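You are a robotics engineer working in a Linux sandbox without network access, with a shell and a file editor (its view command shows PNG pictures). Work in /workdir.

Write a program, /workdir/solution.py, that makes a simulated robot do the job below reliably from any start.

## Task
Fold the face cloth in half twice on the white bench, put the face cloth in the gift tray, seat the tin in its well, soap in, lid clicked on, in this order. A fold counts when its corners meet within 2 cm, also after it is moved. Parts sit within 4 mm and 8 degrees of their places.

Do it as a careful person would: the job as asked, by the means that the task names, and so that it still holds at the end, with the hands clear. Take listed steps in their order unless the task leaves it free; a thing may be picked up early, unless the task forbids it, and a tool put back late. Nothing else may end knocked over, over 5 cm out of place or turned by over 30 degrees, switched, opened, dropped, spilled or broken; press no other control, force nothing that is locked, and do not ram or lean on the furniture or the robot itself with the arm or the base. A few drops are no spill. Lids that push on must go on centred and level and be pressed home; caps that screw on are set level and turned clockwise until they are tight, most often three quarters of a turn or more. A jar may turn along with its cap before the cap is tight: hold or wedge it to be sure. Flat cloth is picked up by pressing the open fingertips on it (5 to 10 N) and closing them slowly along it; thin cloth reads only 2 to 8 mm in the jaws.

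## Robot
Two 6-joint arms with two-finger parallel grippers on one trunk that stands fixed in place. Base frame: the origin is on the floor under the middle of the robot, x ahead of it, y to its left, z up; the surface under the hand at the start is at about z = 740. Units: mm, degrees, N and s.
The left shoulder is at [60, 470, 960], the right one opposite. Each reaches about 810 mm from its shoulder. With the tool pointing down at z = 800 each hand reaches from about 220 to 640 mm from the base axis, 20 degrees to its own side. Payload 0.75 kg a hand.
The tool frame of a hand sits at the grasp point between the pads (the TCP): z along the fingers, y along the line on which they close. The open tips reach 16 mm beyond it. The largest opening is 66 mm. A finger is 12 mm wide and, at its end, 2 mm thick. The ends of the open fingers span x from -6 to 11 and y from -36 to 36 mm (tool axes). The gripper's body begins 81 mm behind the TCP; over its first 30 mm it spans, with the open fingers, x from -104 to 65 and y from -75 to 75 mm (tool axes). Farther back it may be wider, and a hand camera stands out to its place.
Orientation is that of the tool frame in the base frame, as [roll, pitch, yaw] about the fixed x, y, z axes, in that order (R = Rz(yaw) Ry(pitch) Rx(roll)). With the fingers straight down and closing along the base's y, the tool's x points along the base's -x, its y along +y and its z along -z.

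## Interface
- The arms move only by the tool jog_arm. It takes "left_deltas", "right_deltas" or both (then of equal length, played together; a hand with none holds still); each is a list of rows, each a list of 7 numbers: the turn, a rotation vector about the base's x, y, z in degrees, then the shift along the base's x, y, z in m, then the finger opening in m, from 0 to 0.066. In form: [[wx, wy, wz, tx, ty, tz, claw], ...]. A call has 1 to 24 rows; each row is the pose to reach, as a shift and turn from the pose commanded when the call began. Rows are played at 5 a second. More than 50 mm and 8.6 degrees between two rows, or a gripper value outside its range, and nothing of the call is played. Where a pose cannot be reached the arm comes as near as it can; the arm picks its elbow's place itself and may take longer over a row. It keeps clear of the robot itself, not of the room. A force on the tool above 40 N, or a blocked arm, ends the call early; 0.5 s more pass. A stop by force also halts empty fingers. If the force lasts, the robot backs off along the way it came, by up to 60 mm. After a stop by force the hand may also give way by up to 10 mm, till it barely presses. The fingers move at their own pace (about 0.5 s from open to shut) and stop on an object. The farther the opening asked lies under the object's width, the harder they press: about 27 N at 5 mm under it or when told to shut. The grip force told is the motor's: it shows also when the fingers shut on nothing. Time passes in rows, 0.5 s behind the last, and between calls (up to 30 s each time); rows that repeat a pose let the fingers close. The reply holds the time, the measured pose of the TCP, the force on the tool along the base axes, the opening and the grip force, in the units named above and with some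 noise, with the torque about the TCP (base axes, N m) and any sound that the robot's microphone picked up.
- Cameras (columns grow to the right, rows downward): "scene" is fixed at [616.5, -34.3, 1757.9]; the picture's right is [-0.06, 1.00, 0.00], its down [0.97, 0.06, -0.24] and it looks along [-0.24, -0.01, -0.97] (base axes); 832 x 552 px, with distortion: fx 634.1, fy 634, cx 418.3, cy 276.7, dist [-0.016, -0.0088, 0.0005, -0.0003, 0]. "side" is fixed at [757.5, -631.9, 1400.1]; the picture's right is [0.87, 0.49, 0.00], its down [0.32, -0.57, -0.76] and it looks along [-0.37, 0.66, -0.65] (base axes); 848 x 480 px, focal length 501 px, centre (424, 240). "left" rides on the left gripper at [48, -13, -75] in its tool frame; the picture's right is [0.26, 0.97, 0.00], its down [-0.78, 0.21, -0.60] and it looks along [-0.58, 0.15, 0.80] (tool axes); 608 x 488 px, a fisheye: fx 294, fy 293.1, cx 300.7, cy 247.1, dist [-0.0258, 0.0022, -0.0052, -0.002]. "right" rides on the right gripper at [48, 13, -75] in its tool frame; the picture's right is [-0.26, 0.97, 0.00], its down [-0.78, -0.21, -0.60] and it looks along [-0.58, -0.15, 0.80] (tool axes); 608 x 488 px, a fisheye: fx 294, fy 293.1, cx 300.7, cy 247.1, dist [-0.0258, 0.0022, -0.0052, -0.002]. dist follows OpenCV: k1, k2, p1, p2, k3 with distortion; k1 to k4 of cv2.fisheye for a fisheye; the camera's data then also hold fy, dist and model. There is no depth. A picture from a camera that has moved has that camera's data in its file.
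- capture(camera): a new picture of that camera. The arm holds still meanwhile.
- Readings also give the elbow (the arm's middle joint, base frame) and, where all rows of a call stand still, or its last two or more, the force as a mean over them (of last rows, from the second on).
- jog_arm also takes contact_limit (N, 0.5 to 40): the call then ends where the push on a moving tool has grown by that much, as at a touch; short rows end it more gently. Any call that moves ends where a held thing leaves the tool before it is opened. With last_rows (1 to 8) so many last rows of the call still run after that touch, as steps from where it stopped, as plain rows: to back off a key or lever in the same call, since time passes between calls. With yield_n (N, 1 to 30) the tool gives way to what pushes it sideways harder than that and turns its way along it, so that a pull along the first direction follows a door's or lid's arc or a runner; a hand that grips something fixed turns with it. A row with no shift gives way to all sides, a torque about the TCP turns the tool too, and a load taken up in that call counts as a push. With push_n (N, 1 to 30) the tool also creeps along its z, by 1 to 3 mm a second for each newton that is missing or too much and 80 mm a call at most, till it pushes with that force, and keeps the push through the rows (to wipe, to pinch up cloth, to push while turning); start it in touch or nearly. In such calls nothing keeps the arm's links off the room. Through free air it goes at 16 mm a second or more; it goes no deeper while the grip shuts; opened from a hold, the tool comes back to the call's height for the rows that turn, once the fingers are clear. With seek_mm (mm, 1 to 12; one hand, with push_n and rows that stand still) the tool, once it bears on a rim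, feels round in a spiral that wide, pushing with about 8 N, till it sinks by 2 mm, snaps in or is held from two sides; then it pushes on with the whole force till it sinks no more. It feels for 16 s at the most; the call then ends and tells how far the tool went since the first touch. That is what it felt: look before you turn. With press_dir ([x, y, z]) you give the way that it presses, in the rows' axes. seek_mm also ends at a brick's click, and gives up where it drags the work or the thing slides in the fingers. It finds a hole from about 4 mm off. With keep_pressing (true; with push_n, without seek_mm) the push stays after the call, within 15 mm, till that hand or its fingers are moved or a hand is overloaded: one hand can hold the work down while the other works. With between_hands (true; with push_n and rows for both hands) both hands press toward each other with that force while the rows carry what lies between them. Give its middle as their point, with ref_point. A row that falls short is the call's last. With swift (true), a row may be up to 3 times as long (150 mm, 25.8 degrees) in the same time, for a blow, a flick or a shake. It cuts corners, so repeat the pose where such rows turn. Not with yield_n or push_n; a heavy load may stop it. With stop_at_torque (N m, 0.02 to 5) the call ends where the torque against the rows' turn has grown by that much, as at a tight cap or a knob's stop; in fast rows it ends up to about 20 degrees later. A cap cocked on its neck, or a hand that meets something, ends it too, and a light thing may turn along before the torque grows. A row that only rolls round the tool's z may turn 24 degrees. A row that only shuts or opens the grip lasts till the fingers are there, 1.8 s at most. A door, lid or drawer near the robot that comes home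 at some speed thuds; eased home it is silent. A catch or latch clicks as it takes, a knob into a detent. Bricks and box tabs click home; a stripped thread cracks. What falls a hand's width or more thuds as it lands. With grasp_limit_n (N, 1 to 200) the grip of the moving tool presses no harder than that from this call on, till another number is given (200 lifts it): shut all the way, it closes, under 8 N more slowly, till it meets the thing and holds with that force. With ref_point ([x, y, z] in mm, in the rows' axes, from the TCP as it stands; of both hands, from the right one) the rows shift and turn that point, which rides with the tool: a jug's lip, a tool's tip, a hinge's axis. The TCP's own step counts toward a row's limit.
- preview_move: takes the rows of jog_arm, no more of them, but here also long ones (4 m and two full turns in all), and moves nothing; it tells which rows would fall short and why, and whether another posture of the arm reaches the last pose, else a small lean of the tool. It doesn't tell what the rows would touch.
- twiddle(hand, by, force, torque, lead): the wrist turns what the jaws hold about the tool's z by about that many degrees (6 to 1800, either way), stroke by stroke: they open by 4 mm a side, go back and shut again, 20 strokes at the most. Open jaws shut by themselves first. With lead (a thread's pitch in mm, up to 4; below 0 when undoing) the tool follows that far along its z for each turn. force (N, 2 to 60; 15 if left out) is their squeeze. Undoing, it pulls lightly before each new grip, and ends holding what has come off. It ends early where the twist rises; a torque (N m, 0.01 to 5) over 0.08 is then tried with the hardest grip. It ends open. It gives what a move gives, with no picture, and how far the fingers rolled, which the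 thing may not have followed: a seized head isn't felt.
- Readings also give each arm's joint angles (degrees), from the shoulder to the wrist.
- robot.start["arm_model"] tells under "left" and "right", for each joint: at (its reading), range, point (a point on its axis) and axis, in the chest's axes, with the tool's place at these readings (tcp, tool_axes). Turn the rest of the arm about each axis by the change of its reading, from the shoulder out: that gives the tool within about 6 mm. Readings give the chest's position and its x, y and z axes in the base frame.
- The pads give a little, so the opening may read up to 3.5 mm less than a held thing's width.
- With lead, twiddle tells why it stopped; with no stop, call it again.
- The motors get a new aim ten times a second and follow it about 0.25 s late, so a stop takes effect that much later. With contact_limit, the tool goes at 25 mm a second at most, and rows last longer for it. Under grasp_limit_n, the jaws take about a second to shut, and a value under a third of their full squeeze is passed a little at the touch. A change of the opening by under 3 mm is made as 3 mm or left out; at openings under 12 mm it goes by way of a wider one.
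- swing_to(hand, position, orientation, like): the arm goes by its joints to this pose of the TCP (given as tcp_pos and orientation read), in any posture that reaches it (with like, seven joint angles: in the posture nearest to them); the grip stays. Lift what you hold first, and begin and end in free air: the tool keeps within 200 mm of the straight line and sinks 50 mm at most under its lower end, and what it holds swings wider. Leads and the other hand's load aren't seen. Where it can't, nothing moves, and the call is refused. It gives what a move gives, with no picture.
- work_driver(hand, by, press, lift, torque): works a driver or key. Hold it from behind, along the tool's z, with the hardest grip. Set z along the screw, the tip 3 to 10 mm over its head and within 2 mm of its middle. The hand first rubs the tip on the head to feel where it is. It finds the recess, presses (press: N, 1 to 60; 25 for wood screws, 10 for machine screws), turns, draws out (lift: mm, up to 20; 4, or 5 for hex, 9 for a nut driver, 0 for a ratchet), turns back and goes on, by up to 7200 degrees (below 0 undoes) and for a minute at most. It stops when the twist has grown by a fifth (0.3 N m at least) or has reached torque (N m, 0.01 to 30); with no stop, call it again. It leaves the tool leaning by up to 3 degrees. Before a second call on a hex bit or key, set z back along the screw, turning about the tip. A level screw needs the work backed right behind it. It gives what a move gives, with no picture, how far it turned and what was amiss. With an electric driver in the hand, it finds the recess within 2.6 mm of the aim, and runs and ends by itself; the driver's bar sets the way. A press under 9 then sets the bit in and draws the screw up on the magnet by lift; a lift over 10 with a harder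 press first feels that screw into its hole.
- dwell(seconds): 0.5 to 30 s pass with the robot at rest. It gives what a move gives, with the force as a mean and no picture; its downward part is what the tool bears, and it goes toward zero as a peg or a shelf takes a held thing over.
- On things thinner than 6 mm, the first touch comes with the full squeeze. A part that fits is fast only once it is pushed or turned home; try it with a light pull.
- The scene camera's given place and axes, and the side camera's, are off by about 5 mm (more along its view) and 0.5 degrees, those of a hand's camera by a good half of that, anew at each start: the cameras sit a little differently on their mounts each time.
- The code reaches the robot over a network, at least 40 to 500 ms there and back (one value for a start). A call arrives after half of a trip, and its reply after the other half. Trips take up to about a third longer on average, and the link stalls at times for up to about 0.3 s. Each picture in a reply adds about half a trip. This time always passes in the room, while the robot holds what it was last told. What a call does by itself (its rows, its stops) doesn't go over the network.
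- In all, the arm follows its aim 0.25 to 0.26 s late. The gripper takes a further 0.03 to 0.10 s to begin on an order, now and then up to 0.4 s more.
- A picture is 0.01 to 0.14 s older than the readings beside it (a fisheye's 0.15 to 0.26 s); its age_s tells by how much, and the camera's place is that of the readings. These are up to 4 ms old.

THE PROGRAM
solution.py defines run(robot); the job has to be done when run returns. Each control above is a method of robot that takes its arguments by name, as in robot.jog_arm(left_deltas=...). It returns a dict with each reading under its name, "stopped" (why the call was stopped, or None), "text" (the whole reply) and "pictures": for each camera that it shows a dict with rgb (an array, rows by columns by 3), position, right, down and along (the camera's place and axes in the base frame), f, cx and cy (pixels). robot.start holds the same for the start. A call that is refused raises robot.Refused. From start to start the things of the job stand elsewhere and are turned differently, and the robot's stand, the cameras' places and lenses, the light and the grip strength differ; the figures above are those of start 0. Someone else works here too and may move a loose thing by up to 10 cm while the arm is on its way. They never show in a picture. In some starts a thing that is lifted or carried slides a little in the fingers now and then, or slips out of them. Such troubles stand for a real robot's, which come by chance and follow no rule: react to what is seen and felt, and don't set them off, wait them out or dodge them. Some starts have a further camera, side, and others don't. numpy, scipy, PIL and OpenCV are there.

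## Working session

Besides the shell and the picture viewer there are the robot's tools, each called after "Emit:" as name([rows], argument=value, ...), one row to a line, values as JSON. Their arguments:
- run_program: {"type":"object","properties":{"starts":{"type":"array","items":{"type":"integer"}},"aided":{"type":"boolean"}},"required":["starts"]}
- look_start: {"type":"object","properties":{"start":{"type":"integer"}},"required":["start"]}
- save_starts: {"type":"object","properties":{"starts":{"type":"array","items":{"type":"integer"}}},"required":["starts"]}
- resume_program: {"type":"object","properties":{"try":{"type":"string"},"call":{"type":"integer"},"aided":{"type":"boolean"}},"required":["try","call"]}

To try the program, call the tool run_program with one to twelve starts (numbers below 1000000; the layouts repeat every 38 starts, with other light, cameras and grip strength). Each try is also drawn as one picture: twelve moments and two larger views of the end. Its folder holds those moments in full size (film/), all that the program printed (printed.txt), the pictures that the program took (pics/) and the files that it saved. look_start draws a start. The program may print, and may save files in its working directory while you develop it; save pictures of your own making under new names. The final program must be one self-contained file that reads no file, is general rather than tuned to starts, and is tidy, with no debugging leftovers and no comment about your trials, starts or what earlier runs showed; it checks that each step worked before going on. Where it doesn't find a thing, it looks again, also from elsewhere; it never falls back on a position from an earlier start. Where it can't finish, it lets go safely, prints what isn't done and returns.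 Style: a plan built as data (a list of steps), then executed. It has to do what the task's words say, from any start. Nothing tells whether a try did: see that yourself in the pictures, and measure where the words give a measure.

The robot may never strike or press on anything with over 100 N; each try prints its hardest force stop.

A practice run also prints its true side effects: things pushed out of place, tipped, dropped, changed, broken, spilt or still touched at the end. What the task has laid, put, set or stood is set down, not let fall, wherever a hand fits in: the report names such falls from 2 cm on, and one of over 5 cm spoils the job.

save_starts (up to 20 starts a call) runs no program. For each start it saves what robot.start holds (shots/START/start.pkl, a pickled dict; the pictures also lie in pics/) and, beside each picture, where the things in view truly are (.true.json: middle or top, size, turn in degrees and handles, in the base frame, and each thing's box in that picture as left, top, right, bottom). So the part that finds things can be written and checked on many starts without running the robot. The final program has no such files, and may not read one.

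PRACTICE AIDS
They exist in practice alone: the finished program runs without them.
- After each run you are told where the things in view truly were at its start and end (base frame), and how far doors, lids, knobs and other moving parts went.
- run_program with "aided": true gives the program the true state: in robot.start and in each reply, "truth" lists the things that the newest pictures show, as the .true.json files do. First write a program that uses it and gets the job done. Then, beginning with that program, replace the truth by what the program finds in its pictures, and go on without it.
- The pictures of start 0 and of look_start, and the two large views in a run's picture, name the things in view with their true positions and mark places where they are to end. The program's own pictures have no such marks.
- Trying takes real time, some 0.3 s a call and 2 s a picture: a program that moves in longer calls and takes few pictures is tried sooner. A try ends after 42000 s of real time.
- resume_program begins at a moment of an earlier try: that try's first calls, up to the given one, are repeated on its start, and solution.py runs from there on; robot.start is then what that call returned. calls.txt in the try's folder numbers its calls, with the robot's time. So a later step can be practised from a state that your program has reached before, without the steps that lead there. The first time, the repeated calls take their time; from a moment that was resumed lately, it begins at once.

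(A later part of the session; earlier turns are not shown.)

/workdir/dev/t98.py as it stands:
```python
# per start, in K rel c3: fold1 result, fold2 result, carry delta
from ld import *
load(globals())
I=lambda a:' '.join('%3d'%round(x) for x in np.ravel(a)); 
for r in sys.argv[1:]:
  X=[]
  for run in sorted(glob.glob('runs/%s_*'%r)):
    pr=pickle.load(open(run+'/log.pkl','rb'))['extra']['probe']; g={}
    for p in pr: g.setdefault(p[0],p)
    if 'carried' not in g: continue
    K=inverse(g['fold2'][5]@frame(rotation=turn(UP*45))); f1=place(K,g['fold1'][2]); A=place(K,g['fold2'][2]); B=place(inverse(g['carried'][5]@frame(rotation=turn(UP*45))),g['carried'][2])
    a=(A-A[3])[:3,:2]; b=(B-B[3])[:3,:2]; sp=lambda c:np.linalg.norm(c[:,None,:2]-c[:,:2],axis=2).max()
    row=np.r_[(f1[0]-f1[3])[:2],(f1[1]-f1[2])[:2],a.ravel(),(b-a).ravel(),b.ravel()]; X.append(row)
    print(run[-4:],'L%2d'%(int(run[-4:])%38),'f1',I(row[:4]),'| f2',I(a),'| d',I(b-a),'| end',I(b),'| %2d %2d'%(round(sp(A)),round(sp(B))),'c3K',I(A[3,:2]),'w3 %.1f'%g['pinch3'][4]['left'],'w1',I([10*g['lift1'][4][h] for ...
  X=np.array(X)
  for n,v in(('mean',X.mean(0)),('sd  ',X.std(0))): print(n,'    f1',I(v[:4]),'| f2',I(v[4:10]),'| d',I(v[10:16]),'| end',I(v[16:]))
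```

```bash
cd /workdir; cat src/g_fold.py
```

```text
# ---------------------------------------------------------------- folding the cloth

CLOTH = 302.0         # side of the square
LAYER = 4.5           # thickness, lying

# A hem is pinched with the outer finger this far outside it. It unrolls forward when it is let go, so the fingers
# stop short of the goal. The inner layers gain length in the second fold, and the upper ones creep forward when the
# cloth is carried, which the shifts aside and the skew allow for.
Fold = namedtuple("Fold", "layers opening outside roll push short aside height release")
FIRST = Fold(layers=1, opening=40, outside=7, roll=3, push=6, short=35, aside=7.5, height=14, release=26)
SECOND = Fold(layers=2, opening=50, outside=8, roll=6, push=7, short=37, aside=0.0, height=22, release=30)
SKEW = {"left": -6.0, "right": 7.0}                                  # how much farther each hand takes the first hem
ARC = ((136, 94), (96, 87), (60, 68), (32, 41), (12, 16), (0, 0))   # how far short of its goal and above it a hem travels


def lies_as(outline, length, breadth):
    """Whether the outline is about that of a rectangle of this size."""
    sides = sorted(cv2.minAreaRect(outline[:, :2].astype(np.float32))[1], reverse=True)
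    note("size", sides, area_of(outline) / (length * breadth))
    return np.all(np.abs(np.subtract(sides, (length, breadth)) - 5) < 28) and area_of(outline) > 0.8 * length * breadth


def survey_cloth(job, folds):
    """The outline of the cloth, which has to lie as after so many folds."""
    outline = job.search("cloth", lambda view: cloth_outline(view, (3.0, 6.0, 10.0)[folds]))
    if not lies_as(outline, CLOTH / 2 ** (folds // 2), CLOTH / 2 ** ((folds + 1) // 2)):
        raise Trouble("the cloth does not lie %s" % ("spread out", "folded once", "folded twice")[folds])
    return outline


def check_unmoved(job, outline):
    """Whatever the hands leave in sight of the cloth has to be within its outline."""
    now = cloth_outline(job.rig.look("scene"), outline[0, 2] - BENCH)
    polygon = outline[:, :2].astype(np.float32)
    beyond = [] if now is None else [-cv2.pointPolygonTest(polygon, tuple(point), True) for point in now[::4, :2].tolist()]
    note("unmoved", len(beyond), np.sort(beyond)[-8:])
    if np.sum(np.greater(beyond, 7)) > 6:
        raise Trouble("the cloth has moved")


def check_hold(job, hands, least_width):
    if any(job.rig.arms[hand].width < least_width for hand in hands):
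        raise Trouble("the fingers do not hold all of the cloth")


def edge_point(outline, point, outward):
    """Where the outline ends in that direction, on the line through the point."""
    band = outline[np.abs((outline - point) @ np.cross(UP, outward)) < 6]
    return level(point + outward * np.max((band - point) @ outward), BENCH) if len(band) else level(point, BENCH)


def folding_site(scene, outline):
    """The place of the cloth's far left corner for folding: close to the left shoulder and clear of the other things."""
    near_edge, right_edge = bench_edges(scene, outline)
    things = clutter(scene)
    things = things[(things[:, 0] > near_edge + 20) & (things[:, 1] > outline[:, 1].mean())]
    site = np.array([max(near_edge + 148, 425), max(right_edge + 322, 50), BENCH])
    while site[1] > right_edge + 309 and np.sum(np.all((things - site)[:, :2] < 45, 1)) >= 4:
        site[1] -= 4
    return site


def pinch(job, outline, grips, fold):
    """Lowers the open fingers onto the cloth, presses and closes them along it."""
    rig = job.rig
    rig.go({hand: [moved(pose, UP * (LAYER * fold.layers + 16))] for hand, pose in grips.items()},
           within=2, opening=fold.opening, hold=1)
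    check_unmoved(job, outline)
    for hand, pose in grips.items():
        arm, press = rig.arms[hand], dict(push_n=fold.push, press_dir=[0, 0, -1])
        rig.follow({hand: [moved(arm.pose, UP * (pose[2, 3] + fold.layers - arm.pose[2, 3]))]}, step=6)
        for _ in range(4):
            height = arm.pose[2, 3]
            rig.grip([hand], fold.opening, 3, **press)
            if height - arm.pose[2, 3] < 2 and arm.force[2] > fold.push - 1:
                break
        closing = [[0.0] * 6 + [share * fold.opening / 1000] for share in (1, 0.8, 0.6, 0.4, 0)]
        rig.jog({hand: closing}, grasp_limit_n=200, **press)


def fold_away(job):
    """The first fold: both hands take the near corners, draw the cloth within reach and lay them on the far ones."""
    rig = job.rig
    outline = survey_cloth(job, 0)
    corners, site = corners_of(outline), folding_site(job.scene, outline)
    job.free_spot = site + (-60, -70, 0)
    across = unit(corners[0] - corners[1])
    ahead, grips = np.cross(across, UP), {}
    for hand, corner in zip(HANDS, corners):
        point = edge_point(outline, corner - SIDE[hand] * across * 20, -ahead) + ahead * (FIRST.opening / 2 - FIRST.outside)
        grips[hand] = reaching(rig.arms[hand], point, azimuth_of(ahead) - 90 * SIDE[hand], 10, SIDE[hand] * FIRST.roll)
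    rig.follow({hand: [moved(grips[hand], UP * 110)] for hand in HANDS}, opening=FIRST.opening)
    pinch(job, outline, grips, FIRST)
    taut_span = (rig.left.tips - rig.right.tips) @ across + 10
    aside = ((rig.left.tips + rig.right.tips) / 2 - corners[:2].mean(0)) @ across + FIRST.aside
    job.way_down = {hand: [moved(grips[hand], UP * 8)] for hand in HANDS}
    rig.follow({hand: [moved(grips[hand], UP * 45)] for hand in HANDS}, step=15)
    probe(job, "lift1")
    check_hold(job, HANDS, 1.9)

    def hem(middles, azimuth):
        return {hand: [reaching(rig.arms[hand], middle + heading(azimuth + 90 * SIDE[hand]) * taut_span / 2,
                                azimuth - 90 * SIDE[hand], 10) for middle in middles] for hand in HANDS}

    job.way_down = hem([site + (-back - FIRST.short, -CLOTH / 2, height + FIRST.height) for back, height in ARC], 0)
    rig.follow(hem([site + (-169, -CLOTH / 2, 30), site + (-204, -CLOTH / 2, 125)], 0), step=20, hold=1)
    drawn = cloth_outline(rig.look("scene"))
    if drawn is None:
        raise Trouble("the cloth is out of sight")
    far = dict(zip(HANDS, corners_of(drawn, 0)[:1:-1]))
    across = unit(far["left"] - far["right"])
    ahead = np.cross(across, UP)
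    goal = level((far["left"] + far["right"]) / 2, BENCH + FIRST.height) - ahead * FIRST.short + across * aside
    probe(job, "drag", (np.array([far["right"], far["left"]]), site))
    lay_hem(job, hem([goal - ahead * back + UP * height for back, height in ARC], azimuth_of(ahead)), far, ahead)


def lay_hem(job, arcs, far, ahead):
    """Takes the hem along its arcs, follows the far corners where they slide ahead, and lets go."""
    rig, slid = job.rig, dict.fromkeys(HANDS, 0.0)
    shallow = {hand: np.interp(rig.arms[hand].width, [2.65, 2.95], [15, 0]) for hand in HANDS}   # a thin hold unrolls less

    def stations(first):
        return {hand: [moved(pose, ahead * (SKEW[hand] + shallow[hand] + slid[hand])) for pose in arcs[hand][first:]] for hand in HANDS}

    job.way_down = stations(-1)
    rig.go(stations(0), step=20, hold=1)
    for _ in range(4):
        ends = {hand: cloth_end(rig.look(hand), far[hand], ahead, -SIDE[hand] * np.arange(4, 30, 2)) or 0.0 for hand in HANDS}
        note("ends", ends, shallow)
        if max(ends[hand] - slid[hand] for hand in HANDS) < 4:
            break
        slid = {hand: max(ends[hand], slid[hand]) for hand in HANDS}
        rig.go(stations(-2), step=15, hold=1)
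    probe(job, "down1", slid)
    job.way_down = {}
    rig.grip(HANDS, FIRST.release)
    rig.follow({hand: [moved(stations(-1)[hand][0], ahead * 5 + UP * 25), arcs[hand][2]] for hand in HANDS}, step=20)


def fold_across(job):
    """The second fold: the right hand takes the middle of the right edge and lays it on the left one."""
    rig, arm = job.rig, job.rig.right
    outline = survey_cloth(job, 1)
    corners = corners_of(outline)
    probe(job, "fold1", corners)
    across = unit(corners[3] - corners[2])
    ahead = np.cross(across, UP)
    point = edge_point(outline, corners[2] - ahead * 77, -across) + across * (SECOND.opening / 2 - SECOND.outside)
    grip = reaching(arm, point, azimuth_of(ahead), 0, SECOND.roll)
    rig.follow({"right": [moved(grip, UP * 90)], "left": [job.aim("left", corners[3] - across * 10, 220, -15, 25)]},
               opening=SECOND.opening)
    pinch(job, outline, {"right": grip}, SECOND)
    stagger = np.clip(np.linalg.norm(corners[3] - corners[2]) - CLOTH, 0, 14)   # the top layer hides so much of the goal
    offset = (ahead * ((arm.tips - corners[2]) @ ahead + SECOND.aside) - across * (SECOND.short + 0.7 * stagger)
              + UP * SECOND.height)
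    job.way_down = {"right": [moved(grip, UP * 12)]}
    rig.follow({"right": [moved(grip, UP * 35 + across * 20)]}, step=15)
    probe(job, "lift2")
    check_hold(job, ["right"], 3.8)

    def hem(stations):
        return {"right": [reaching(arm, corner + offset - across * back + UP * height, azimuth_of(ahead))
                          for back, height in stations]}

    corner, rest = level(corners[3], BENCH), ARC[-2:]
    job.way_down = hem(rest)
    rig.follow(hem(((205, 55), (175, 78)) + ARC[:-2]), step=20, hold=1)
    for _ in range(3):
        view = rig.look("left")
        corner = corner + across * (cloth_end(view, corner + UP * 3, across, np.arange(8, 30, 2)) or 0.0)
        corner = corner + ahead * (cloth_end(view, corner + UP * 6, ahead, -np.arange(6, 22, 2)) or 0.0)
        gap = corner + offset - arm.tips
        probe(job, "aim2", (corner, gap))
        if gap @ across < 4.5 and gap[2] > -15:
            break
        rig.follow(hem(rest), step=15, hold=1)
        rest = ARC[-1:]
    probe(job, "down2")
    job.way_down, job.bottom_corner = {}, corner
    rig.grip(["right"], SECOND.release)
    rig.follow(hem(((-5, 25), (40, 90))), step=20)


def cloth_is_halved(job):
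    return survey_cloth(job, 1) is not None


def cloth_is_quartered(job):
    return survey_cloth(job, 2) is not None


# ---------------------------------------------------------------- carrying the cloth
#
# The open corner, where all four layers end, has a frame: it lies at the tip of the lowest layer, with x along the diagonal.

PIN = (54.0, 0.0, 14.5)                         # where the upper fingertip pins the layers
SCOOP_OPENINGS = np.arange(66.0, 23.0, -3.0)
GRIP_DEPTH, GRIP_WIDTH = 41.0, 10.0             # how far the lower fingertip gets under the corner, and what the jaws then hold
SLOPE = 56.0                                    # of the fingers, from the scoop on
CORNER_IN_TRAY = frame((COMPARTMENT_X - 83, -49, TRAY_FLOOR), turn(UP * 27))
DRAPE = ((119, 215), (110, 168), (83, 130), (53, 92), (26, 58), (9, 34))   # inward and upward, from hanging to laid


def open_corner(job, outline):
    """The open corner's frame, on the bench or on the floor of the tray, and by how much other layers may overhang it."""
    in_tray = over_tray(job, outline.mean(0))
    corners = corners_of(outline, azimuth_of(job.tray[:3, 1]) + 90 if in_tray else 0)
    inward = azimuth_of(corners[2] + corners[3] - corners[0] - corners[1]) - 135
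    outer = frame(level(outer_corner(outline, inward + 180), BENCH + TRAY_FLOOR * in_tray), turn(UP * inward))
    seen = place(inverse(outer), job.bottom_corner)[:2]
    tip = 0.75 * seen + (2.5, 0) if np.linalg.norm(seen) < 25 else np.array([5.0, 4.0])
    return outer @ frame((max(tip[0], 0), 0.6 * tip[1], 0)), max(tip[0], 0)


def scooping(corner, lean):
    """Poses in which the upper fingertip stays on the cloth while the lower one slides in under the corner."""
    rolls = -np.degrees(np.arcsin(PIN[2] / (SCOOP_OPENINGS + 2)))
    return [corner @ tool_pose(PIN, 90, lean, roll, np.add(FINGERTIPS, (0, -opening / 2, 0)))
            for opening, roll in zip(SCOOP_OPENINGS, rolls)]


def lower_tip_at(arm, corner, point, lean, opening):
    return tilted_into_reach(arm, corner @ tool_pose(point, 90, lean, SLOPE - 90, np.add(FINGERTIPS, (0, opening / 2, 0))))


def clamp_corner(job, outline, corner, overhang, lean):
    """The left hand takes all four layers by their faces, after pushing back those that overhang too far."""
    rig, arm, scoop = job.rig, job.rig.left, scooping(corner, lean)
    inside = nudged(scoop[0], np.r_[UP * 3, corner[:3, 1] * -8], place(scoop[0], np.add(FINGERTIPS, (0, OPEN / 2, 0))))
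    outside = moved(inside, corner[:3, 0] * -max(PIN[0] + overhang + 8 - OPEN, 0))
    rig.follow({"left": [tilted_into_reach(arm, moved(outside, UP * 110)), moved(outside, UP * 50)]},
               step=40, opening=SCOOP_OPENINGS[0], grasp_limit_n=200)
    rig.settle("left", moved(outside, UP * 21), within=2, tries=2)
    probe(job, "hover3", None)
    check_unmoved(job, outline)
    rig.follow({"left": [outside, outside, inside, scoop[0]]}, step=5, hold=1)
    for _ in range(4):
        height = arm.pose[2, 3]
        rig.press("left", 4, [arm.opening] * 3)
        if height - arm.pose[2, 3] < 1.5:
            break
    probe(job, "touch3", None)
    rig.trace("left", [moved(pose, UP * (arm.pose[2, 3] - scoop[0][2, 3])) for pose in scoop], SCOOP_OPENINGS)
    probe(job, "under3", None)
    rig.grip(["left"], 0, 3)
    probe(job, "pinch3", None)


def draping(arm, corner, lean):
    """The poses that let the hanging cloth down and draw it out, until its open corner is above this frame."""
    return [lower_tip_at(arm, corner, (GRIP_DEPTH, 0, height) + heading(12) * inward, lean, GRIP_WIDTH) for inward, height in DRAPE]


def lay_corner(job, corner, lean):
    """Lets the hanging cloth down. The jaws open and leave slowly, so that the lowest layer unfolds along with the lower finger."""
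    rig, arm = job.rig, job.rig.left
    path = draping(arm, corner, lean)
    job.way_down = {"left": path[-1:]}
    rig.follow({"left": path[1:]}, step=15, hold=1)
    for _ in range(3):
        if arm.pose[2, 3] - path[-1][2, 3] > 2.5:
            rig.sink("left", min(arm.pose[2, 3] - path[-1][2, 3], 10))
    probe(job, "down3", corner)
    job.way_down, corner = {}, moved(corner, level(arm.pose[:3, 3] - path[-1][:3, 3], 0))
    rig.jog({"left": [[0.0] * 6 + [min(opening, OPEN) / 1000] for opening in np.linspace(13, 86, 24).tolist()]})
    probe(job, "open3", corner)
    way_out = [lower_tip_at(arm, corner, (inward, 0, height), lean, OPEN) for inward, height in ((6, 21), (-10, 32), (-18, 60), (-18, 120))]
    rig.follow({"left": way_out[:2]}, step=3)
    rig.follow({"left": way_out[2:]}, step=15)
    probe(job, "carried", corner)


def carry_cloth(job):
    """Lifts the folded cloth by its open corner and lays it into the tray's compartment."""
    rig, arm = job.rig, job.rig.left
    outline = survey_cloth(job, 2)
    update_tray(job, job.scene)
    corner, overhang = open_corner(job, outline)
    probe(job, "fold2", corner)
    lean = arm.least_lean(lambda lean: [moved(scooping(corner, lean)[end], UP * 30) for end in (0, -1)])
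    note("lean", lean, "overhang", overhang)
    clamp_corner(job, outline, corner, overhang, lean)
    way_back = draping(arm, corner, lean)
    job.way_down = {"left": way_back[-1:]}
    rig.follow({"left": way_back[-2:-1]}, step=15, hold=1)
    probe(job, "lift3", corner)
    check_hold(job, ["left"], 6.5)
    job.way_down = {"left": way_back}
    rig.follow({"left": way_back[-3::-1]}, step=18, hold=3)
    probe(job, "hang3", corner)
    lean /= 2   # which keeps the wrist from stretching straight over the tray
    for _ in range(4):
        corner = job.tray @ CORNER_IN_TRAY
        above = draping(arm, corner, lean)[0]
        rig.follow({"left": [arm.raised_to(above[2, 3]), above]}, step=22, hold=2)
        if update_tray(job, rig.look("scene")) < 8:
            return lay_corner(job, corner, lean)
    raise Trouble("the tray does not stay in place")


def cloth_is_in_tray(job):
    outline = survey_cloth(job, 2)
    update_tray(job, job.scene)
    spread = np.abs(place(inverse(job.tray), outline)[:, :2] - (COMPARTMENT_X, 0)).max(0)
    note("in tray", spread)
    return np.all(spread < (DIVIDER_X - COMPARTMENT_X + 3, TRAY_HALF[1] - 3))
```

```bash
cd /workdir; python3 dev/t98.py 052; python3 dev/t99.py 052 | tail -30; python3 dev/t101.py 052 | tail -20
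```

```text
2280 L 0 f1  -4   1  -7   6 | f2  -4   2  -2   3  11   0 | d  -2   2   0  -1  -1  -1 | end  -5   5  -1   2  10   0 | 15 17 c3K  -1   0 w3 10.5 w1  43  43
2281 L 1 f1  -7  -5 -10   9 | f2  -7  -5  -9  -5   0  -9 | d  -3   3   4 -11   3  -5 | end -10  -2  -5 -15   3 -14 | 10 17 c3K   2   7 w3 10.6 w1  42  42
2282 L 2 f1  -7  -4  -9   5 | f2  -7  -4  -5   0   6  -2 | d   2   7   3   0   4   2 | end  -5   3  -2   0  10   0 | 13 16 c3K   3   5 w3 10.3 w1  62  58
2283 L 3 f1  -4   3  -7   5 | f2  -3   3  -3   3  10   4 | d  -4   4   1  -1  -1   3 | end  -7   7  -2   2   9   6 | 13 16 c3K   2   0 w3 9.6 w1  50  40
2287 L 7 f1 -14  -6 -15   6 | f2 -12  -5  -6  -2  -1  -5 | d  -5  -3  -1  -6   1  -2 | end -17  -8  -7  -8  -1  -7 | 13 19 c3K  12   4 w3 9.3 w1  40  40
2288 L 8 f1  -8  -5 -13   5 | f2  -7  -3  -5  -5   6  -4 | d  -3  -5  -2 -12  -2  -5 | end -11  -9  -7 -16   4 -10 | 13 18 c3K   3   3 w3 9.3 w1  39  39
2290 L10 f1 -11  -7 -12   4 | f2  -7  -6  -5   0   8  -1 | d   4   9   2  -6   1  -5 | end  -4   2  -3  -6   9  -5 | 17 15 c3K   1   2 w3 9.4 w1  53  39
2297 L17 f1  -2   3  -5   6 | f2  -3   4 -13   0   0  -8 | d  -6   2  -4  -8  -1  -6 | end  -8   7 -17  -8  -1 -14 | 15 21 c3K   6   2 w3 9.8 w1  38  51
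2298 L18 f1  -6   2  -6   7 | f2  -5   2 -16   1  -5   1 | d  -9   1  -3 -11  -1  -9 | end -14   3 -19 -11  -6  -9 | 16 22 c3K  10   3 w3 9.0 w1  38  38
2300 L20 f1 -11   1  -9   8 | f2  -9   1 -12   4  -1  -1 | d  -1   0  -1 -15  -1 -10 | end -10   1 -13 -12  -2 -11 | 13 18 c3K   1   0 w3 9.1 w1  52  39
2301 L21 f1  -7  -5 -10  12 | f2  -7  -4  -7  -2   2 -10 | d  -3   6   5   2   9   8 | end -10   2  -2   0  11  -2 | 12 21 c3K   1   3 w3 9.2 w1  55  41
2317 L37 f1  -4   3  -4   3 | f2  -4   3  -9  -1   6   1 | d  -2   5   3   0   1   3 | end  -5   8  -6  -2   7   3 | 15 14 c3K   3   1 w3 9.4 w1  40  40
mean     f1  -7  -2  -9   6 | f2  -6  -1  -8   0   3  -3 | d  -2   3   1  -6   1  -2 | end  -9   1  -7  -6   4  -5
sd       f1   3   4   3   2 | f2   3   4   4   3   5   4 | d   3   4   3   6   3   5 | end   4   5   6   6   6   6
2300 L20 d3  -6   8 d0  -7   7 d1   4  -4 | c3   1   1 c2   1  -1 | under c3  35  -2   3 | pinch c3   0  -1  -1 c2 -15  -9  36 | down c3   2   3   1 c2   7  -1  39 z 42 | open c3   6   6   3 | end c3   6   6 c2  13  -3 lean 3 3
2298 L18 d3  -6   8 d0 -13   2 d1   0  -3 | c3   4   9 c2   0   6 | under c3  37   7   2 | pinch c3   0   9   0 c2 -17  -3  35 | down c3   1   6  -3 c2   4  -2  35 z 45 | open c3   8   8   3 | end c3   6   7 c2   8  -3 lean 10 11
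2281 L 1 d3  -6   1 d0  -9   1 d1   5  -4 | c3  -3   7 c2   3   0 | under c3  28   4   3 | pinch c3  -2   7  -1 c2 -16   0  33 | down c3   1   4   0 c2   5   1  34 z 46 | open c3  32   2  42 | end c3   0   1 c2  12  -7 lean 12 13
2290 L10 d3  -4   3 d0  -8  12 d1   1   0 | c3  -1   2 c2   5   8 | under c3  35  -4   4 | pinch c3   0  -1   0 c2 -13  -4  32 | down c3   2   0   2 c2   6   0  34 z 47 | open c3  36  -1  45 | end c3  -3   0 c2   7   2 lean 3 4
2297 L17 d3  -3   5 d0  -9   2 d1   0  -4 | c3   3   6 c2   8   0 | under c3  32   4   5 | pinch c3  -1   6   2 c2 -14   3  36 | down c3   1   1   1 c2   4   2  35 z 44 | open c3  32   1  40 | end c3   2  14 c2  11   4 lean 18 19
2288 L 8 d3  -2   5 d0  -1  -1 d1   5  -4 | c3   0   4 c2   7   5 | under c3  32   0   4 | pinch c3   0   1   1 c2 -11   1  32 | down c3   1   1   0 c2   5   4  30 z 43 | open c3  34   4  37 | end c3   0   7 c2  10   3 lean 0 0
2282 L 2 d3  -2  -4 d0  -5   2 d1   0  -2 | c3  -1   5 c2   4   8 | under c3  33  10   5 | pinch c3  -2   8   0 c2 -14   5  32 | down c3   2   6   2 c2   5   8  34 z 43 | open c3  34   5  40 | end c3   7   2 c2  15   9 lean 1 0
2287 L 7 d3  -2   1 d0  -3  -5 d1   2  -4 | c3   6  11 c2   8   6 | under c3  35   8   2 | pinch c3   1  12   0 c2 -12   3  32 | down c3   1   7  -3 c2   5  -1  32 z 45 | open c3  19   2   3 | end c3  18  -1 c2  22  -6 lean 7 8
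2301 L21 d3   0 -12 d0  -7 -10 d1   2  -7 | c3  -1   3 c2   8  -3 | under c3  33   5   4 | pinch c3  -1   4   1 c2 -11  -1  31 | down c3   2   4   1 c2   7   4  29 z 43 | open c3  34   4  40 | end c3  19 -10 c2  28  -4 lean 4 3
2280 L 0 d3   0   1 d0  -3   1 d1   1   0 | c3   0   0 c2   7   8 | under c3  32  -3   5 | pinch c3  -2  -1   0 c2 -12   4  31 | down c3   0  -1   2 c2   6   6  31 z 46 | open c3  35  -1  44 | end c3   8  -3 c2  16   5 lean 0 1
2317 L37 d3   1  -3 d0  -3  -1 d1   3  -1 | c3   1   3 c2   5   8 | under c3  36   2   3 | pinch c3   2   3  -1 c2 -12  -1  33 | down c3   2   0  -2 c2   5  -1  32 z 45 | open c3  11  -6   6 | end c3  11  -6 c2  14   1 lean 16 17
2283 L 3 d3   3  -1 d0  -3  -1 d1   4  -1 | c3   1   1 c2   6  11 | under c3  35   1   4 | pinch c3   2   1   1 c2 -12   4  34 | down c3   2  -2   0 c2   6   4  34 z 46 | open c3  17 -14   3 | end c3  17 -14 c2  19  -3 lean 2 2
2280 start  99   6  12 hang   8  20 -60 down 109   8  20 tip  60   1  47 end 104   7  14 in tray  -1   6 -75 -57
2281 start  97   5  13 hang   4  20 -60 down 108   5  20 tip  60   1  47 end 103   5  13 in tray   0   1 -83 -61
2282 start 100   8  13 hang   7  18 -62 down 108   4  19 tip  60   1  44 end 105   4  13 in tray   1   1 -77 -57
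2283 start 100   7  13 hang   7  21 -55 down 112  11  21 tip  59   1  46 end 109  10  15 in tray   2   5 -59 -67
2287 start 105   9  13 hang   6  23 -59 down 113  14  20 tip  60   1  46 end 110  13  15 in tray   0  13 -68 -51
2288 start 101   3  13 hang   7  14 -59 down 104   5  19 tip  60   1  44 end  99   5  14 in tray  -3   2 -84 -53
2290 start  98   2  13 hang   9  15 -61 down 102   8  20 tip  60   1  47 end  95   8  13 in tray  -9  -1 -85 -64
2297 start 100   3  13 hang   3  19 -54 down 104  -4  18 tip  60   1  44 end  99  -3  12 in tray  -1  -7 -91 -48
2298 start 100  10  13 hang   7  17 -57 down 107   8  19 tip  60   1  46 end 101   7  13 in tray  -3   3 -81 -51
2300 start  97   0  13 hang  11  16 -58 down 109  11  19 tip  59   1  42 end 104  11  12 in tray  -5   7 -82 -54
2301 start 100   0  13 hang   6  13 -61 down 110   8  21 tip  59   1  44 end 108   8  17 in tray   2   3 -61 -62
2317 start 101   3  13 hang   6  18 -57 down 111   4  19 tip  60   1  45 end 107   3  14 in tray   3   3 -70 -59
```

```bash
cd /workdir; cat dev/t97.py; python3 dev/t97.py 046,047,048,049,050,051,052 052 1; python3 dev/t97.py 046,047,048,049,050,051,052 051 1
```

```text
# Monte Carlo: fold scatter (runs in argv[1]) + carry deltas (runs in argv[2]); best biases
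from ld import *
load(globals())
from scipy.optimize import minimize
I=lambda a:' '.join('%5.1f'%x for x in np.ravel(a))
def get(r):
    A=[];B=[]
    for run in sorted(glob.glob('runs/%s_*'%r)):
        try: pr=pickle.load(open(run+'/log.pkl','rb'))['extra']['probe']
        except Exception: continue
        g={}
        for p in pr: g.setdefault(p[0],p)
        if 'carried' not in g: continue
        for L,t in((A,'fold2'),(B,'carried')):
            c=place(inverse(g[t][5]@frame(rotation=turn(UP*45))),g[t][2]); L.append((c-c[3])[:3,:2].ravel())
    return np.array(A),np.array(B)
F=[get(r)[0] for r in sys.argv[1].split(',')]; Dl=np.vstack([np.subtract(*get(r)[::-1]) for r in sys.argv[2].split(',')])
mean=F[-1].mean(0) if len(sys.argv)<4 else np.vstack(F[-int(sys.argv[3]):]).mean(0); C=np.cov(np.vstack([f-f.mean(0) for f in F]).T)
for f in F: print('folds',I(f.mean(0)))
print('sd   ',I(np.sqrt(np.diag(C)))); print('delta',I(Dl.mean(0)),'sd',I(Dl.std(0)))
rs=np.random.RandomState(0); A=rs.multivariate_normal(mean,C,20000); Dn=rs.multivariate_normal(Dl.mean(0),np.cov(Dl.T),20000)
def sp(X,p):
    X=np.c_[X,np.zeros((len(X),2))].reshape(-1,4,2).copy(); X[:,0]+=[p[0],p[1]]; X[:,1]+=[-p[0]+p[3],p[2]+p[4]]; X[:,2]+=p[3:5]; return np.linalg.norm(X[:,:,None]-X[:,None],axis=3).max((1,2))
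sg=lambda s:1/(1+np.exp(-(s-20)))
rep=lambda p:'after>20 %.1f%%  before>20 %.1f%%'%(100*np.mean(sp(A+Dn,p)>20),100*np.mean(sp(A,p)>20))
print('now',rep(np.zeros(5)))
for w in(0.3,1):
    p=minimize(lambda p:np.mean(sg(sp(A+Dn,p)))+w*np.mean(sg(sp(A,p))),np.zeros(5),method='Powell').x
    print('w',w,'hem x, c0 y, c1 y, top x, top y',I(p),rep(p))
if len(sys.argv)>4:
    A0,D0=A.copy(),Dn.copy()
    def best(name):
        p=minimize(lambda p:np.mean(sg(sp(A+Dn,p)))+.7*np.mean(sg(sp(A,p))),np.zeros(5),method='Powell').x
        print('%-28s'%name,I(p),rep(p),'either %.1f%%'%(100*np.mean((sp(A,p)>20)|(sp(A+Dn,p)>20))))
    best('as is')
    Dn=D0.mean(0)+(D0-D0.mean(0))*.6; best('carry noise x0.6')
    Dn=D0-D0.mean(0)*.4; best('carry mean x0.6'); Dn=D0
    t=(A0[:,4:6]-mean[4:6])*.35; A=A0-np.c_[t*0,t,t]; best('fold2 noise x0.65')
    A=A0+[4,0,4,0,0,0]; best('hem slack 8')
folds  -5.0   2.0  -4.2  -3.6   6.9  -2.4
folds  -5.0   0.5  -5.2  -5.3   4.4  -3.7
folds  -5.8   1.4  -7.5  -5.6   3.1  -4.8
folds  -4.9   0.2  -2.8  -5.9   9.3  -4.7
folds  -5.7  -3.3  -8.3 -11.6   2.7 -11.8
folds  -6.5  -1.3  -3.5   1.2   6.1  -1.5
folds  -6.3  -1.0  -7.7  -0.3   3.4  -2.9
sd      3.0   3.0   3.7   3.9   4.7   4.6
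delta  -2.5   2.5   0.7  -5.8   1.0  -2.2 sd   3.3   3.9   2.6   5.5   2.9   5.2
now after>20 27.6%  before>20 0.8%
w 0.3 hem x, c0 y, c1 y, top x, top y  -0.8   0.7   2.2  -3.9   4.8 after>20 12.2%  before>20 1.8%
w 1 hem x, c0 y, c1 y, top x, top y  -1.0   0.7   1.6  -3.7   4.5 after>20 13.0%  before>20 1.1%
folds  -5.0   2.0  -4.2  -3.6   6.9  -2.4
folds  -5.0   0.5  -5.2  -5.3   4.4  -3.7
folds  -5.8   1.4  -7.5  -5.6   3.1  -4.8
folds  -4.9   0.2  -2.8  -5.9   9.3  -4.7
folds  -5.7  -3.3  -8.3 -11.6   2.7 -11.8
folds  -6.5  -1.3  -3.5   1.2   6.1  -1.5
folds  -6.3  -1.0  -7.7  -0.3   3.4  -2.9
sd      3.0   3.0   3.7   3.9   4.7   4.6
delta  -4.1   6.1  -1.0   5.9  -1.1   9.9 sd   1.8   4.0   2.9   4.4   2.7   4.6
now after>20 15.7%  before>20 0.8%
w 0.3 hem x, c0 y, c1 y, top x, top y  -0.3  -2.5   2.1  -2.1  -5.0 after>20 10.1%  before>20 1.8%
w 1 hem x, c0 y, c1 y, top x, top y  -0.5  -1.8   1.7  -2.1  -4.0 after>20 10.4%  before>20 1.3%
```

```bash
cd /workdir; cat src/h_pack.py src/y_plan.py
```

```text
# ---------------------------------------------------------------- packing the tin

CARRY_HEIGHT = 46.0   # of a part's foot above the bench


def righting(pose):
    """The least turn that stands the pose's z axis upright."""
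    return turn(unit(np.cross(pose[:3, 2], UP) + 1e-12) * tilt_of(pose))


def lean_of(pose):
    return 180 - tilt_of(pose)


def facing(pose):
    return azimuth_of(pose[:3, 1]) - 90


def hull_of(part, pose):
    ring = circle(part.radius + 1.5, 1.0, count=12).points
    return place(pose, np.vstack([ring, ring - UP * (part.height + 2)]))


def well_point(job, height):
    return level(place(job.tray, (WELL_X, 0, 0)), BENCH + height)


def well_azimuth(job):
    """The way the left hand faces at the well."""
    square = azimuth_of(job.tray[:3, 0]) + 90
    return square + np.clip(wrapped(job.rig.left.toward(well_point(job, 0)) - square), -45, 45)


def grasp_pose(arm, part, pose, azimuth, lean):
    """The hand tilts with the part. Where it cannot, it only rolls with it."""
    tilt, ahead = -turn_vector(righting(pose)), heading(azimuth)
    tilted, rolled = (frame(pose[:3, 3], turn(each)) @ tool_pose(-UP * part.depth, azimuth, lean, point=FINGERTIPS)
                      for each in (tilt, ahead * (tilt @ ahead)))
    return tilted if arm.reaches(tilted) and lean_of(tilted) < max(lean + 5, 42) else rolled


def holding(held, top, azimuth):
    """The tool pose that has the held part upright with its top at this point."""
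    rotation = righting(held)
    rotation = turn(UP * (azimuth - facing(rotation))) @ rotation
    return frame(top - rotation @ held[:3, 3], rotation)


def best_azimuth(job, part, pose, lean, obstacles):
    """The way to face a part that suits the arm's joints and leaves the fingers room."""
    arm = job.rig.left

    def merit(swing):
        grasp = grasp_pose(arm, part, pose, arm.toward(pose[:3, 3]) + swing, lean)
        fingers = place(grasp, [(5, side * 37, z) for side in (-1, 1) for z in (16, 0)])
        room = np.linalg.norm(obstacles[:, None, :2] - fingers[:, :2], axis=2).min()
        return min(arm.margin([moved(grasp, UP * 90), grasp]), 18) + 2 * min(room, 14) - abs(swing) / 15

    return arm.toward(pose[:3, 3]) + max(range(-100, 101, 20), key=merit)


def likely_spots(job, part, scene):
    """Where the part may be: where it was let go, where the scene camera sees its like, and what a look along the bench shows."""
    if part.name in job.let_go_at:
        yield level(job.let_go_at.pop(part.name), BENCH + part.height + 3)
    for spot in spots(scene, part, Chart(BENCH + part.height + 3, 2.0), 5, 40):
        yield spot
    for y in np.arange(-140, 281, 140) + job.tray[1, 3]:
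        target = np.array([job.near_edge + 90, y, BENCH + part.height + 3])
        job.rig.follow({"left": [job.aim("left", target, 190)]}, step=44, opening=OPEN, hold=2)
        yield from spots(job.rig.look("left"), part, Chart.around(target, 170, 1.5), 2, 40)


def spot_part(job, part):
    """Finds a part from afar and makes sure of it from above. Returns its pose and the hand's azimuth and lean for it."""
    rig, arm = job.rig, job.rig.left
    job.park()
    scene = rig.look("scene")
    update_tray(job, scene)
    lean = 3 + arm.least_lean(lambda lean: [tool_pose(well_point(job, height), well_azimuth(job), lean, point=FINGERTIPS)
                                            for height in (15, 90)], 15)
    others = [spot for each in (SOAP, LID) if each is not part
              for spot in spots(scene, each, Chart(BENCH + each.height + 3, 2.0), 1)]
    walls = place(job.tray, np.vstack([edge.points for edge in tray_edges(UP)[5:]]))
    obstacles = np.vstack([walls] + [circle(LID.radius, 0).points + spot for spot in others])
    for spot in likely_spots(job, part, scene):
        note("spot", spot)
        if spot[0] < job.near_edge or part is TIN and any(np.linalg.norm((spot - other)[:2]) < 25 for other in others):
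            continue
        above = moved(grasp_pose(arm, part, frame(spot), best_azimuth(job, part, frame(spot), lean, obstacles), lean), UP * 85)
        if arm.margin([above]) < -20:
            continue
        rig.follow({"left": [above]}, step=44, opening=OPEN, hold=2)
        fit = find_part(rig.look("left"), part, spot, 60, (0, 10, 20, 30) if over_tray(job, spot, 30) else (0,))
        probe(job, "spot", (part.name, fit))
        if fit:
            return fit.pose, best_azimuth(job, part, fit.pose, lean, obstacles), lean
    raise Trouble("the %s was not found" % part.name)


def fetch(job, part):
    """Picks a part up with the lean that the hand needs at the well. Returns its pose in the tool frame."""
    rig, arm = job.rig, job.rig.left
    pose, azimuth, lean = spot_part(job, part)
    grasp = grasp_pose(arm, part, pose, azimuth, lean)
    if arm.margin([moved(grasp, UP * 65), grasp]) < -20:
        raise Trouble("the %s is out of reach" % part.name)
    rig.follow({"left": [moved(grasp, UP * 65)]})
    for _ in range(3):
        rig.settle("left", moved(grasp, pose[:3, 2] * (part.depth + 9)), within=1.5, tries=3)
        fit = fit_part(rig.look("left"), part, pose, 0.7)
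        probe(job, "hover", (part.name, fit))
        if fit.support < 0.5:
            raise Trouble("the %s has moved" % part.name)
        pose, before = fit.pose, pose
        grasp = grasp_pose(arm, part, pose, azimuth, lean)
        if np.linalg.norm(pose[:3, 3] - before[:3, 3]) < 2.5:
            break
    rig.follow({"left": [grasp]}, step=6, hold=1)
    rig.grip(["left"], 0, grasp_limit_n=part.squeeze)
    probe(job, "gripped", (part.name, Fit(pose, 1, 1)))
    if not holds(arm, part):
        raise Trouble("the %s was missed" % part.name)
    held = inverse(arm.pose) @ pose
    job.way_down = {"left": [moved(grasp, UP * CARRY_HEIGHT), grasp]}
    if abs(lean_of(inverse(pose) @ grasp) - lean) > 4:
        lay_aside(job, part, held)
        raise Trouble("the %s lay askew and has been set down" % part.name)
    return held


def lay_aside(job, part, held):
    """Sets a part down just as it is held, on the free bench, where it comes to stand upright."""
    rig, arm = job.rig, job.rig.left
    spot, top = job.free_spot, place(arm.pose, held[:3, 3])
    above_bench = hull_of(part, arm.pose @ held)[:, 2].min() - BENCH
    down = nudged(arm.pose, np.r_[level(spot - top, -above_bench), UP * (arm.toward(spot) - facing(arm.pose))], top)
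    lifted = moved(arm.pose, UP * max(22, CARRY_HEIGHT - above_bench))
    rig.follow({"left": [lifted, moved(down, UP * CARRY_HEIGHT), down]}, step=14, hold=2)
    job.way_down, job.let_go_at[part.name] = {}, spot


def holds(arm, part):
    return abs(arm.width + 1 - 2 * part.radius) < 5


def in_hand(job, view, part, held):
    """Where the part now sits in the fingers. The view is masked where the part covers it."""
    arm = job.rig.left
    for doubt in (0.6, 1.8):
        fit = fit_part(view, part, arm.pose @ held, doubt)
        probe(job, "held", (part.name, fit))
        if fit.support > 0.6 and holds(arm, part):
            view.hide(hull_of(part, fit.pose))
            return inverse(arm.pose) @ fit.pose
    raise Trouble("the %s has slipped" % part.name)


def sight_mouth(job, view, part):
    """The middle of the mouth that the part goes to, from a close view, or None if the tray is not where it was."""
    tray = fit_tray([view], job.tray, [4, 4, 1.5, 0.5, 0.5, 1.5], well_point(job, BLOCK_HEIGHT))
    mouth = fit_shape([view], part.mouth_edges, tray.pose @ frame((WELL_X, 0, part.mouth)), [0.7, 0.7, 0.3, 0.01, 0.01, 0.01], (5, 3, 2))
    probe(job, "well", (tray, mouth))
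    if tray.support < 0.6 or mouth.support < 0.5:
        return None
    job.tray = upright(tray.pose)
    return mouth.pose[:3, 3]


def above_well(job, part, held):
    pose = holding(held, well_point(job, max(part.mouth + 24, CARRY_HEIGHT) + part.height), well_azimuth(job))
    if not job.rig.left.reaches(pose, -6):
        raise Trouble("the well is out of reach with this hold")
    return pose


def beside_well(job, part, held):
    point = place(job.tray, (WELL_X - 20, -TRAY_HALF[1] - 40, 0))
    return holding(held, level(point, BENCH + CARRY_HEIGHT + part.height), well_azimuth(job))


def foot_of(job, part, held):
    return job.rig.left.pose @ held @ frame(-UP * part.height)


def bring_to_well(job, part, held):
    """Lifts the part and carries it round the cloth."""
    rig, arm = job.rig, job.rig.left
    top = place(arm.pose, held[:3, 3])
    lifted = holding(held, level(top, max(BENCH + CARRY_HEIGHT + part.height, top[2] + 22)), facing(arm.pose))
    rig.follow({"left": [lifted]}, step=14, hold=1)
    detour = [] if over_tray(job, top) else [beside_well(job, part, held)]
    rig.follow({"left": detour + [above_well(job, part, held)]}, step=26, hold=2)


def centre(job, part, held):
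    """Centres the part just above the mouth. Returns the hold and the mouth's middle, or None for it if the tray has moved."""
    rig = job.rig
    view = rig.look("left")
    held = in_hand(job, view, part, held)
    mouth = sight_mouth(job, view, part)
    for tolerance in () if mouth is None else (0.75, 0.9, 1.3, 2.2):
        rig.settle("left", holding(held, mouth + UP * (part.height + 5), well_azimuth(job)), within=tolerance)
        view = rig.look("left")
        held = in_hand(job, view, part, held)
        tray = fit_shape([view], tray_edges, job.tray, [2, 2, 1.5, 0.5, 0.5, 0.5], (8, 5, 3, 2), mouth)
        foot = foot_of(job, part, held)
        note("miss", foot[:3, 3] - mouth, tilt_of(foot), "tray", tray.support, place(tray.pose, (WELL_X, 0, part.mouth)) - mouth)
        if tray.support < 0.55 or np.linalg.norm(place(tray.pose, (WELL_X, 0, part.mouth)) - mouth) > 3.5:
            break
        if np.hypot(*(foot[:2, 3] - mouth[:2])) < tolerance and tilt_of(foot) < 2.5:
            return held, mouth
    return held, None


def lower(job, part, held, mouth, depth):
    """Takes the part's foot this deep past the mouth, and returns how deep it got."""
    job.rig.sink("left", foot_of(job, part, held)[2, 3] - mouth[2] + depth)
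    note("short", foot_of(job, part, held)[2, 3] - mouth[2] + depth)
    return mouth[2] - foot_of(job, part, held)[2, 3]


def feel_in(job, part, held, mouth):
    """Feels for the way in where the part has landed on the rim, and returns how deep it got."""
    arm = job.rig.left
    direction = unit(-UP - 0.13 * heading(arm.toward(mouth)))
    job.rig.grip(["left"], 0, 6, push_n=5, press_dir=direction.tolist(), seek_mm=3.5)
    note("sought", mouth[2] - foot_of(job, part, held)[2, 3])
    return mouth[2] - foot_of(job, part, held)[2, 3]


def put_in(job, part, enter):
    """Fetches a part and lets it go once enter(held, mouth) has got it in."""
    rig, arm, held = job.rig, job.rig.left, fetch(job, part)
    try:
        bring_to_well(job, part, held)
        for _ in range(6):
            held, mouth = centre(job, part, held)
            if mouth is not None and enter(held, mouth):
                break
            rig.follow({"left": [moved(arm.pose, UP * 22)]}, step=5, hold=1)
            if mouth is None:
                rig.follow({"left": [beside_well(job, part, held)]}, step=26, hold=1)
                update_tray(job, rig.look("scene"))
            rig.follow({"left": [above_well(job, part, held)]}, step=26, hold=2)
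        else:
            raise Trouble("the %s does not go in" % part.name)
    finally:
        job.let_go_at[part.name] = place(arm.pose, held[:3, 3])
    job.way_down = {}
    rig.grip(["left"], min(2 * part.radius + 7, OPEN), 3)
    probe(job, "opened", (part.name, None))
    rig.follow({"left": [moved(arm.pose, UP * 22)]}, step=7)


def view_well(job):
    """A close view of the well, and the pose that the top of the seated tin has in it."""
    rig = job.rig
    for _ in range(3):
        rig.follow({"left": [reaching(rig.left, well_point(job, 80), well_azimuth(job), 20)]}, opening=OPEN, hold=2)
        view = rig.look("left")
        tray = fit_tray([view], job.tray, [4, 4, 1.5, 0.5, 0.5, 1.5], well_point(job, BLOCK_HEIGHT))
        if tray.support > 0.55:
            return view, tray.pose @ frame((WELL_X, 0, TIN_TOP))
        job.park()
        update_tray(job, rig.look("scene"))
    raise Trouble("the well was not found")


def rim_in_place(view, seat):
    rim = fit_shape([view], rim_edges, seat, [1, 1, 2, 2, 2, 0.01], (6, 4, 3, 2))
    note("rim", rim.support, rim.pose[:3, 3] - seat[:3, 3], tilt_of(rim.pose))
    return rim.support > 0.6 and np.linalg.norm(rim.pose[:3, 3] - seat[:3, 3]) < 3.5 and tilt_of(rim.pose) < 5


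def lid_on_tin(job):
    """The lid's pose, and how much higher it is than when clicked on. None where it has not gone over the tin's rim."""
    view, seat = view_well(job)
    home = place(seat, UP * LID_RISE)
    fit = find_part(view, LID, home, 20, (0, 7))
    probe(job, "seated", ("lid", fit))
    if fit is None:
        return None
    job.let_go_at[LID.name] = fit.pose[:3, 3]
    off = place(fit.pose, -UP * LID.height) - (home - UP * LID.height)
    note("lid", off, tilt_of(fit.pose))
    return (fit.pose, off[2]) if np.hypot(*off[:2]) < 4.2 and off[2] < 6 else None


def seat_tin(job):
    def enter(held, mouth):
        return lower(job, TIN, held, mouth, BLOCK_HEIGHT - TRAY_FLOOR + 1) > 6.5 or feel_in(job, TIN, held, mouth) > 6.5
    put_in(job, TIN, enter)


def tin_is_seated(job):
    return rim_in_place(*view_well(job))


def add_soap(job):
    """Sinks the soap into the tin until the fingertips are just above the rim."""
    def enter(held, mouth):
        return lower(job, SOAP, held, mouth, job.rig.left.tips[2] - foot_of(job, SOAP, held)[2, 3] - 3) > 4
    put_in(job, SOAP, enter)


def soap_is_in(job):
    view, seat = view_well(job)
    found = spots(view, SOAP, Chart.around(seat[:3, 3], 60, 1.0), 1)
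    return rim_in_place(view, seat) and any(np.linalg.norm(spot - seat[:3, 3]) < 8 for spot in found)


def set_lid(job):
    def enter(held, mouth):
        return lower(job, LID, held, mouth, 5.5) > 2.8 or feel_in(job, LID, held, mouth) > 4.5
    job.rig.sounds = ""
    put_in(job, LID, enter)


def lid_is_set(job):
    return lid_on_tin(job) is not None


def click_lid(job):
    """Presses on the middle of the lid, harder and harder until it snaps. A lid that lies askew is only nudged level."""
    rig, arm = job.rig, job.rig.left
    found = lid_on_tin(job)
    if found is None:
        raise Undone("the lid is not on the tin")
    lid = found[0]
    uphill = level(lid[2, :3], 0)
    touch = reaching(arm, place(lid, 45 * uphill) + UP * 5, well_azimuth(job), 12)
    rig.grip(["left"], 0, grasp_limit_n=200)
    rig.settle("left", touch, within=1.5)
    rig.follow({"left": [moved(touch, -UP * 6)]}, step=2)
    for force in (19, 26, 32) if tilt_of(lid) < 5 else (8,):
        rig.press("left", force, [0] * 12)
        note("press", force, rig.sounds)
        if "snap" in rig.sounds:
            break
    rig.press("left", 1, [0] * 8)
    rig.follow({"left": [moved(arm.pose, UP * 25)]}, step=7)


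def lid_has_clicked(job):
    found = lid_on_tin(job)
    return found is not None and "snap" in job.rig.sounds and tilt_of(found[0]) < 5 and found[1] < 2.5


# ---------------------------------------------------------------- the plan

Step = namedtuple("Step", "name action check tries")

PLAN = [
    Step("get to know the left arm", calibrate_left, None, 4),
    Step("get to know the right arm", calibrate_right, None, 4),
    Step("fold the cloth once", fold_away, cloth_is_halved, 4),
    Step("fold the cloth a second time", fold_across, cloth_is_quartered, 4),
    Step("lay the cloth in the tray", carry_cloth, cloth_is_in_tray, 4),
    Step("seat the tin in its well", seat_tin, tin_is_seated, 6),
    Step("put the soap in the tin", add_soap, soap_is_in, 6),
    Step("set the lid on the tin", set_lid, lid_is_set, 6),
    Step("click the lid on", click_lid, lid_has_clicked, 4),
]


def attempt(job, step):
    """Does a step once. Returns by how many steps that has brought the job on."""
    done = True
    for function in filter(None, (step.action, step.check)):
        try:
            done = function(job) or function is step.action
        except Trouble as trouble:
            print("%s: %s" % (step.name, trouble))
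            job.let_go_safely()
            if isinstance(trouble, Undone):
                return -1
            done = False
    if not done:
        print("%s: not achieved in this attempt" % step.name)
    return int(done)


def carry_out(job, plan):
    """Works through the plan for as long as each step has tries left. Returns the steps that are not done."""
    tries, index = [step.tries for step in plan], 0
    while index < len(plan) and tries[index]:
        tries[index] -= 1
        index += attempt(job, plan[index])
    return plan[index:]


def run(robot):
    job = Job(robot)
    not_done = carry_out(job, PLAN)
    job.let_go_safely()
    print("Not done: %s." % "; ".join(step.name for step in not_done) if not_done else "All done.")
```

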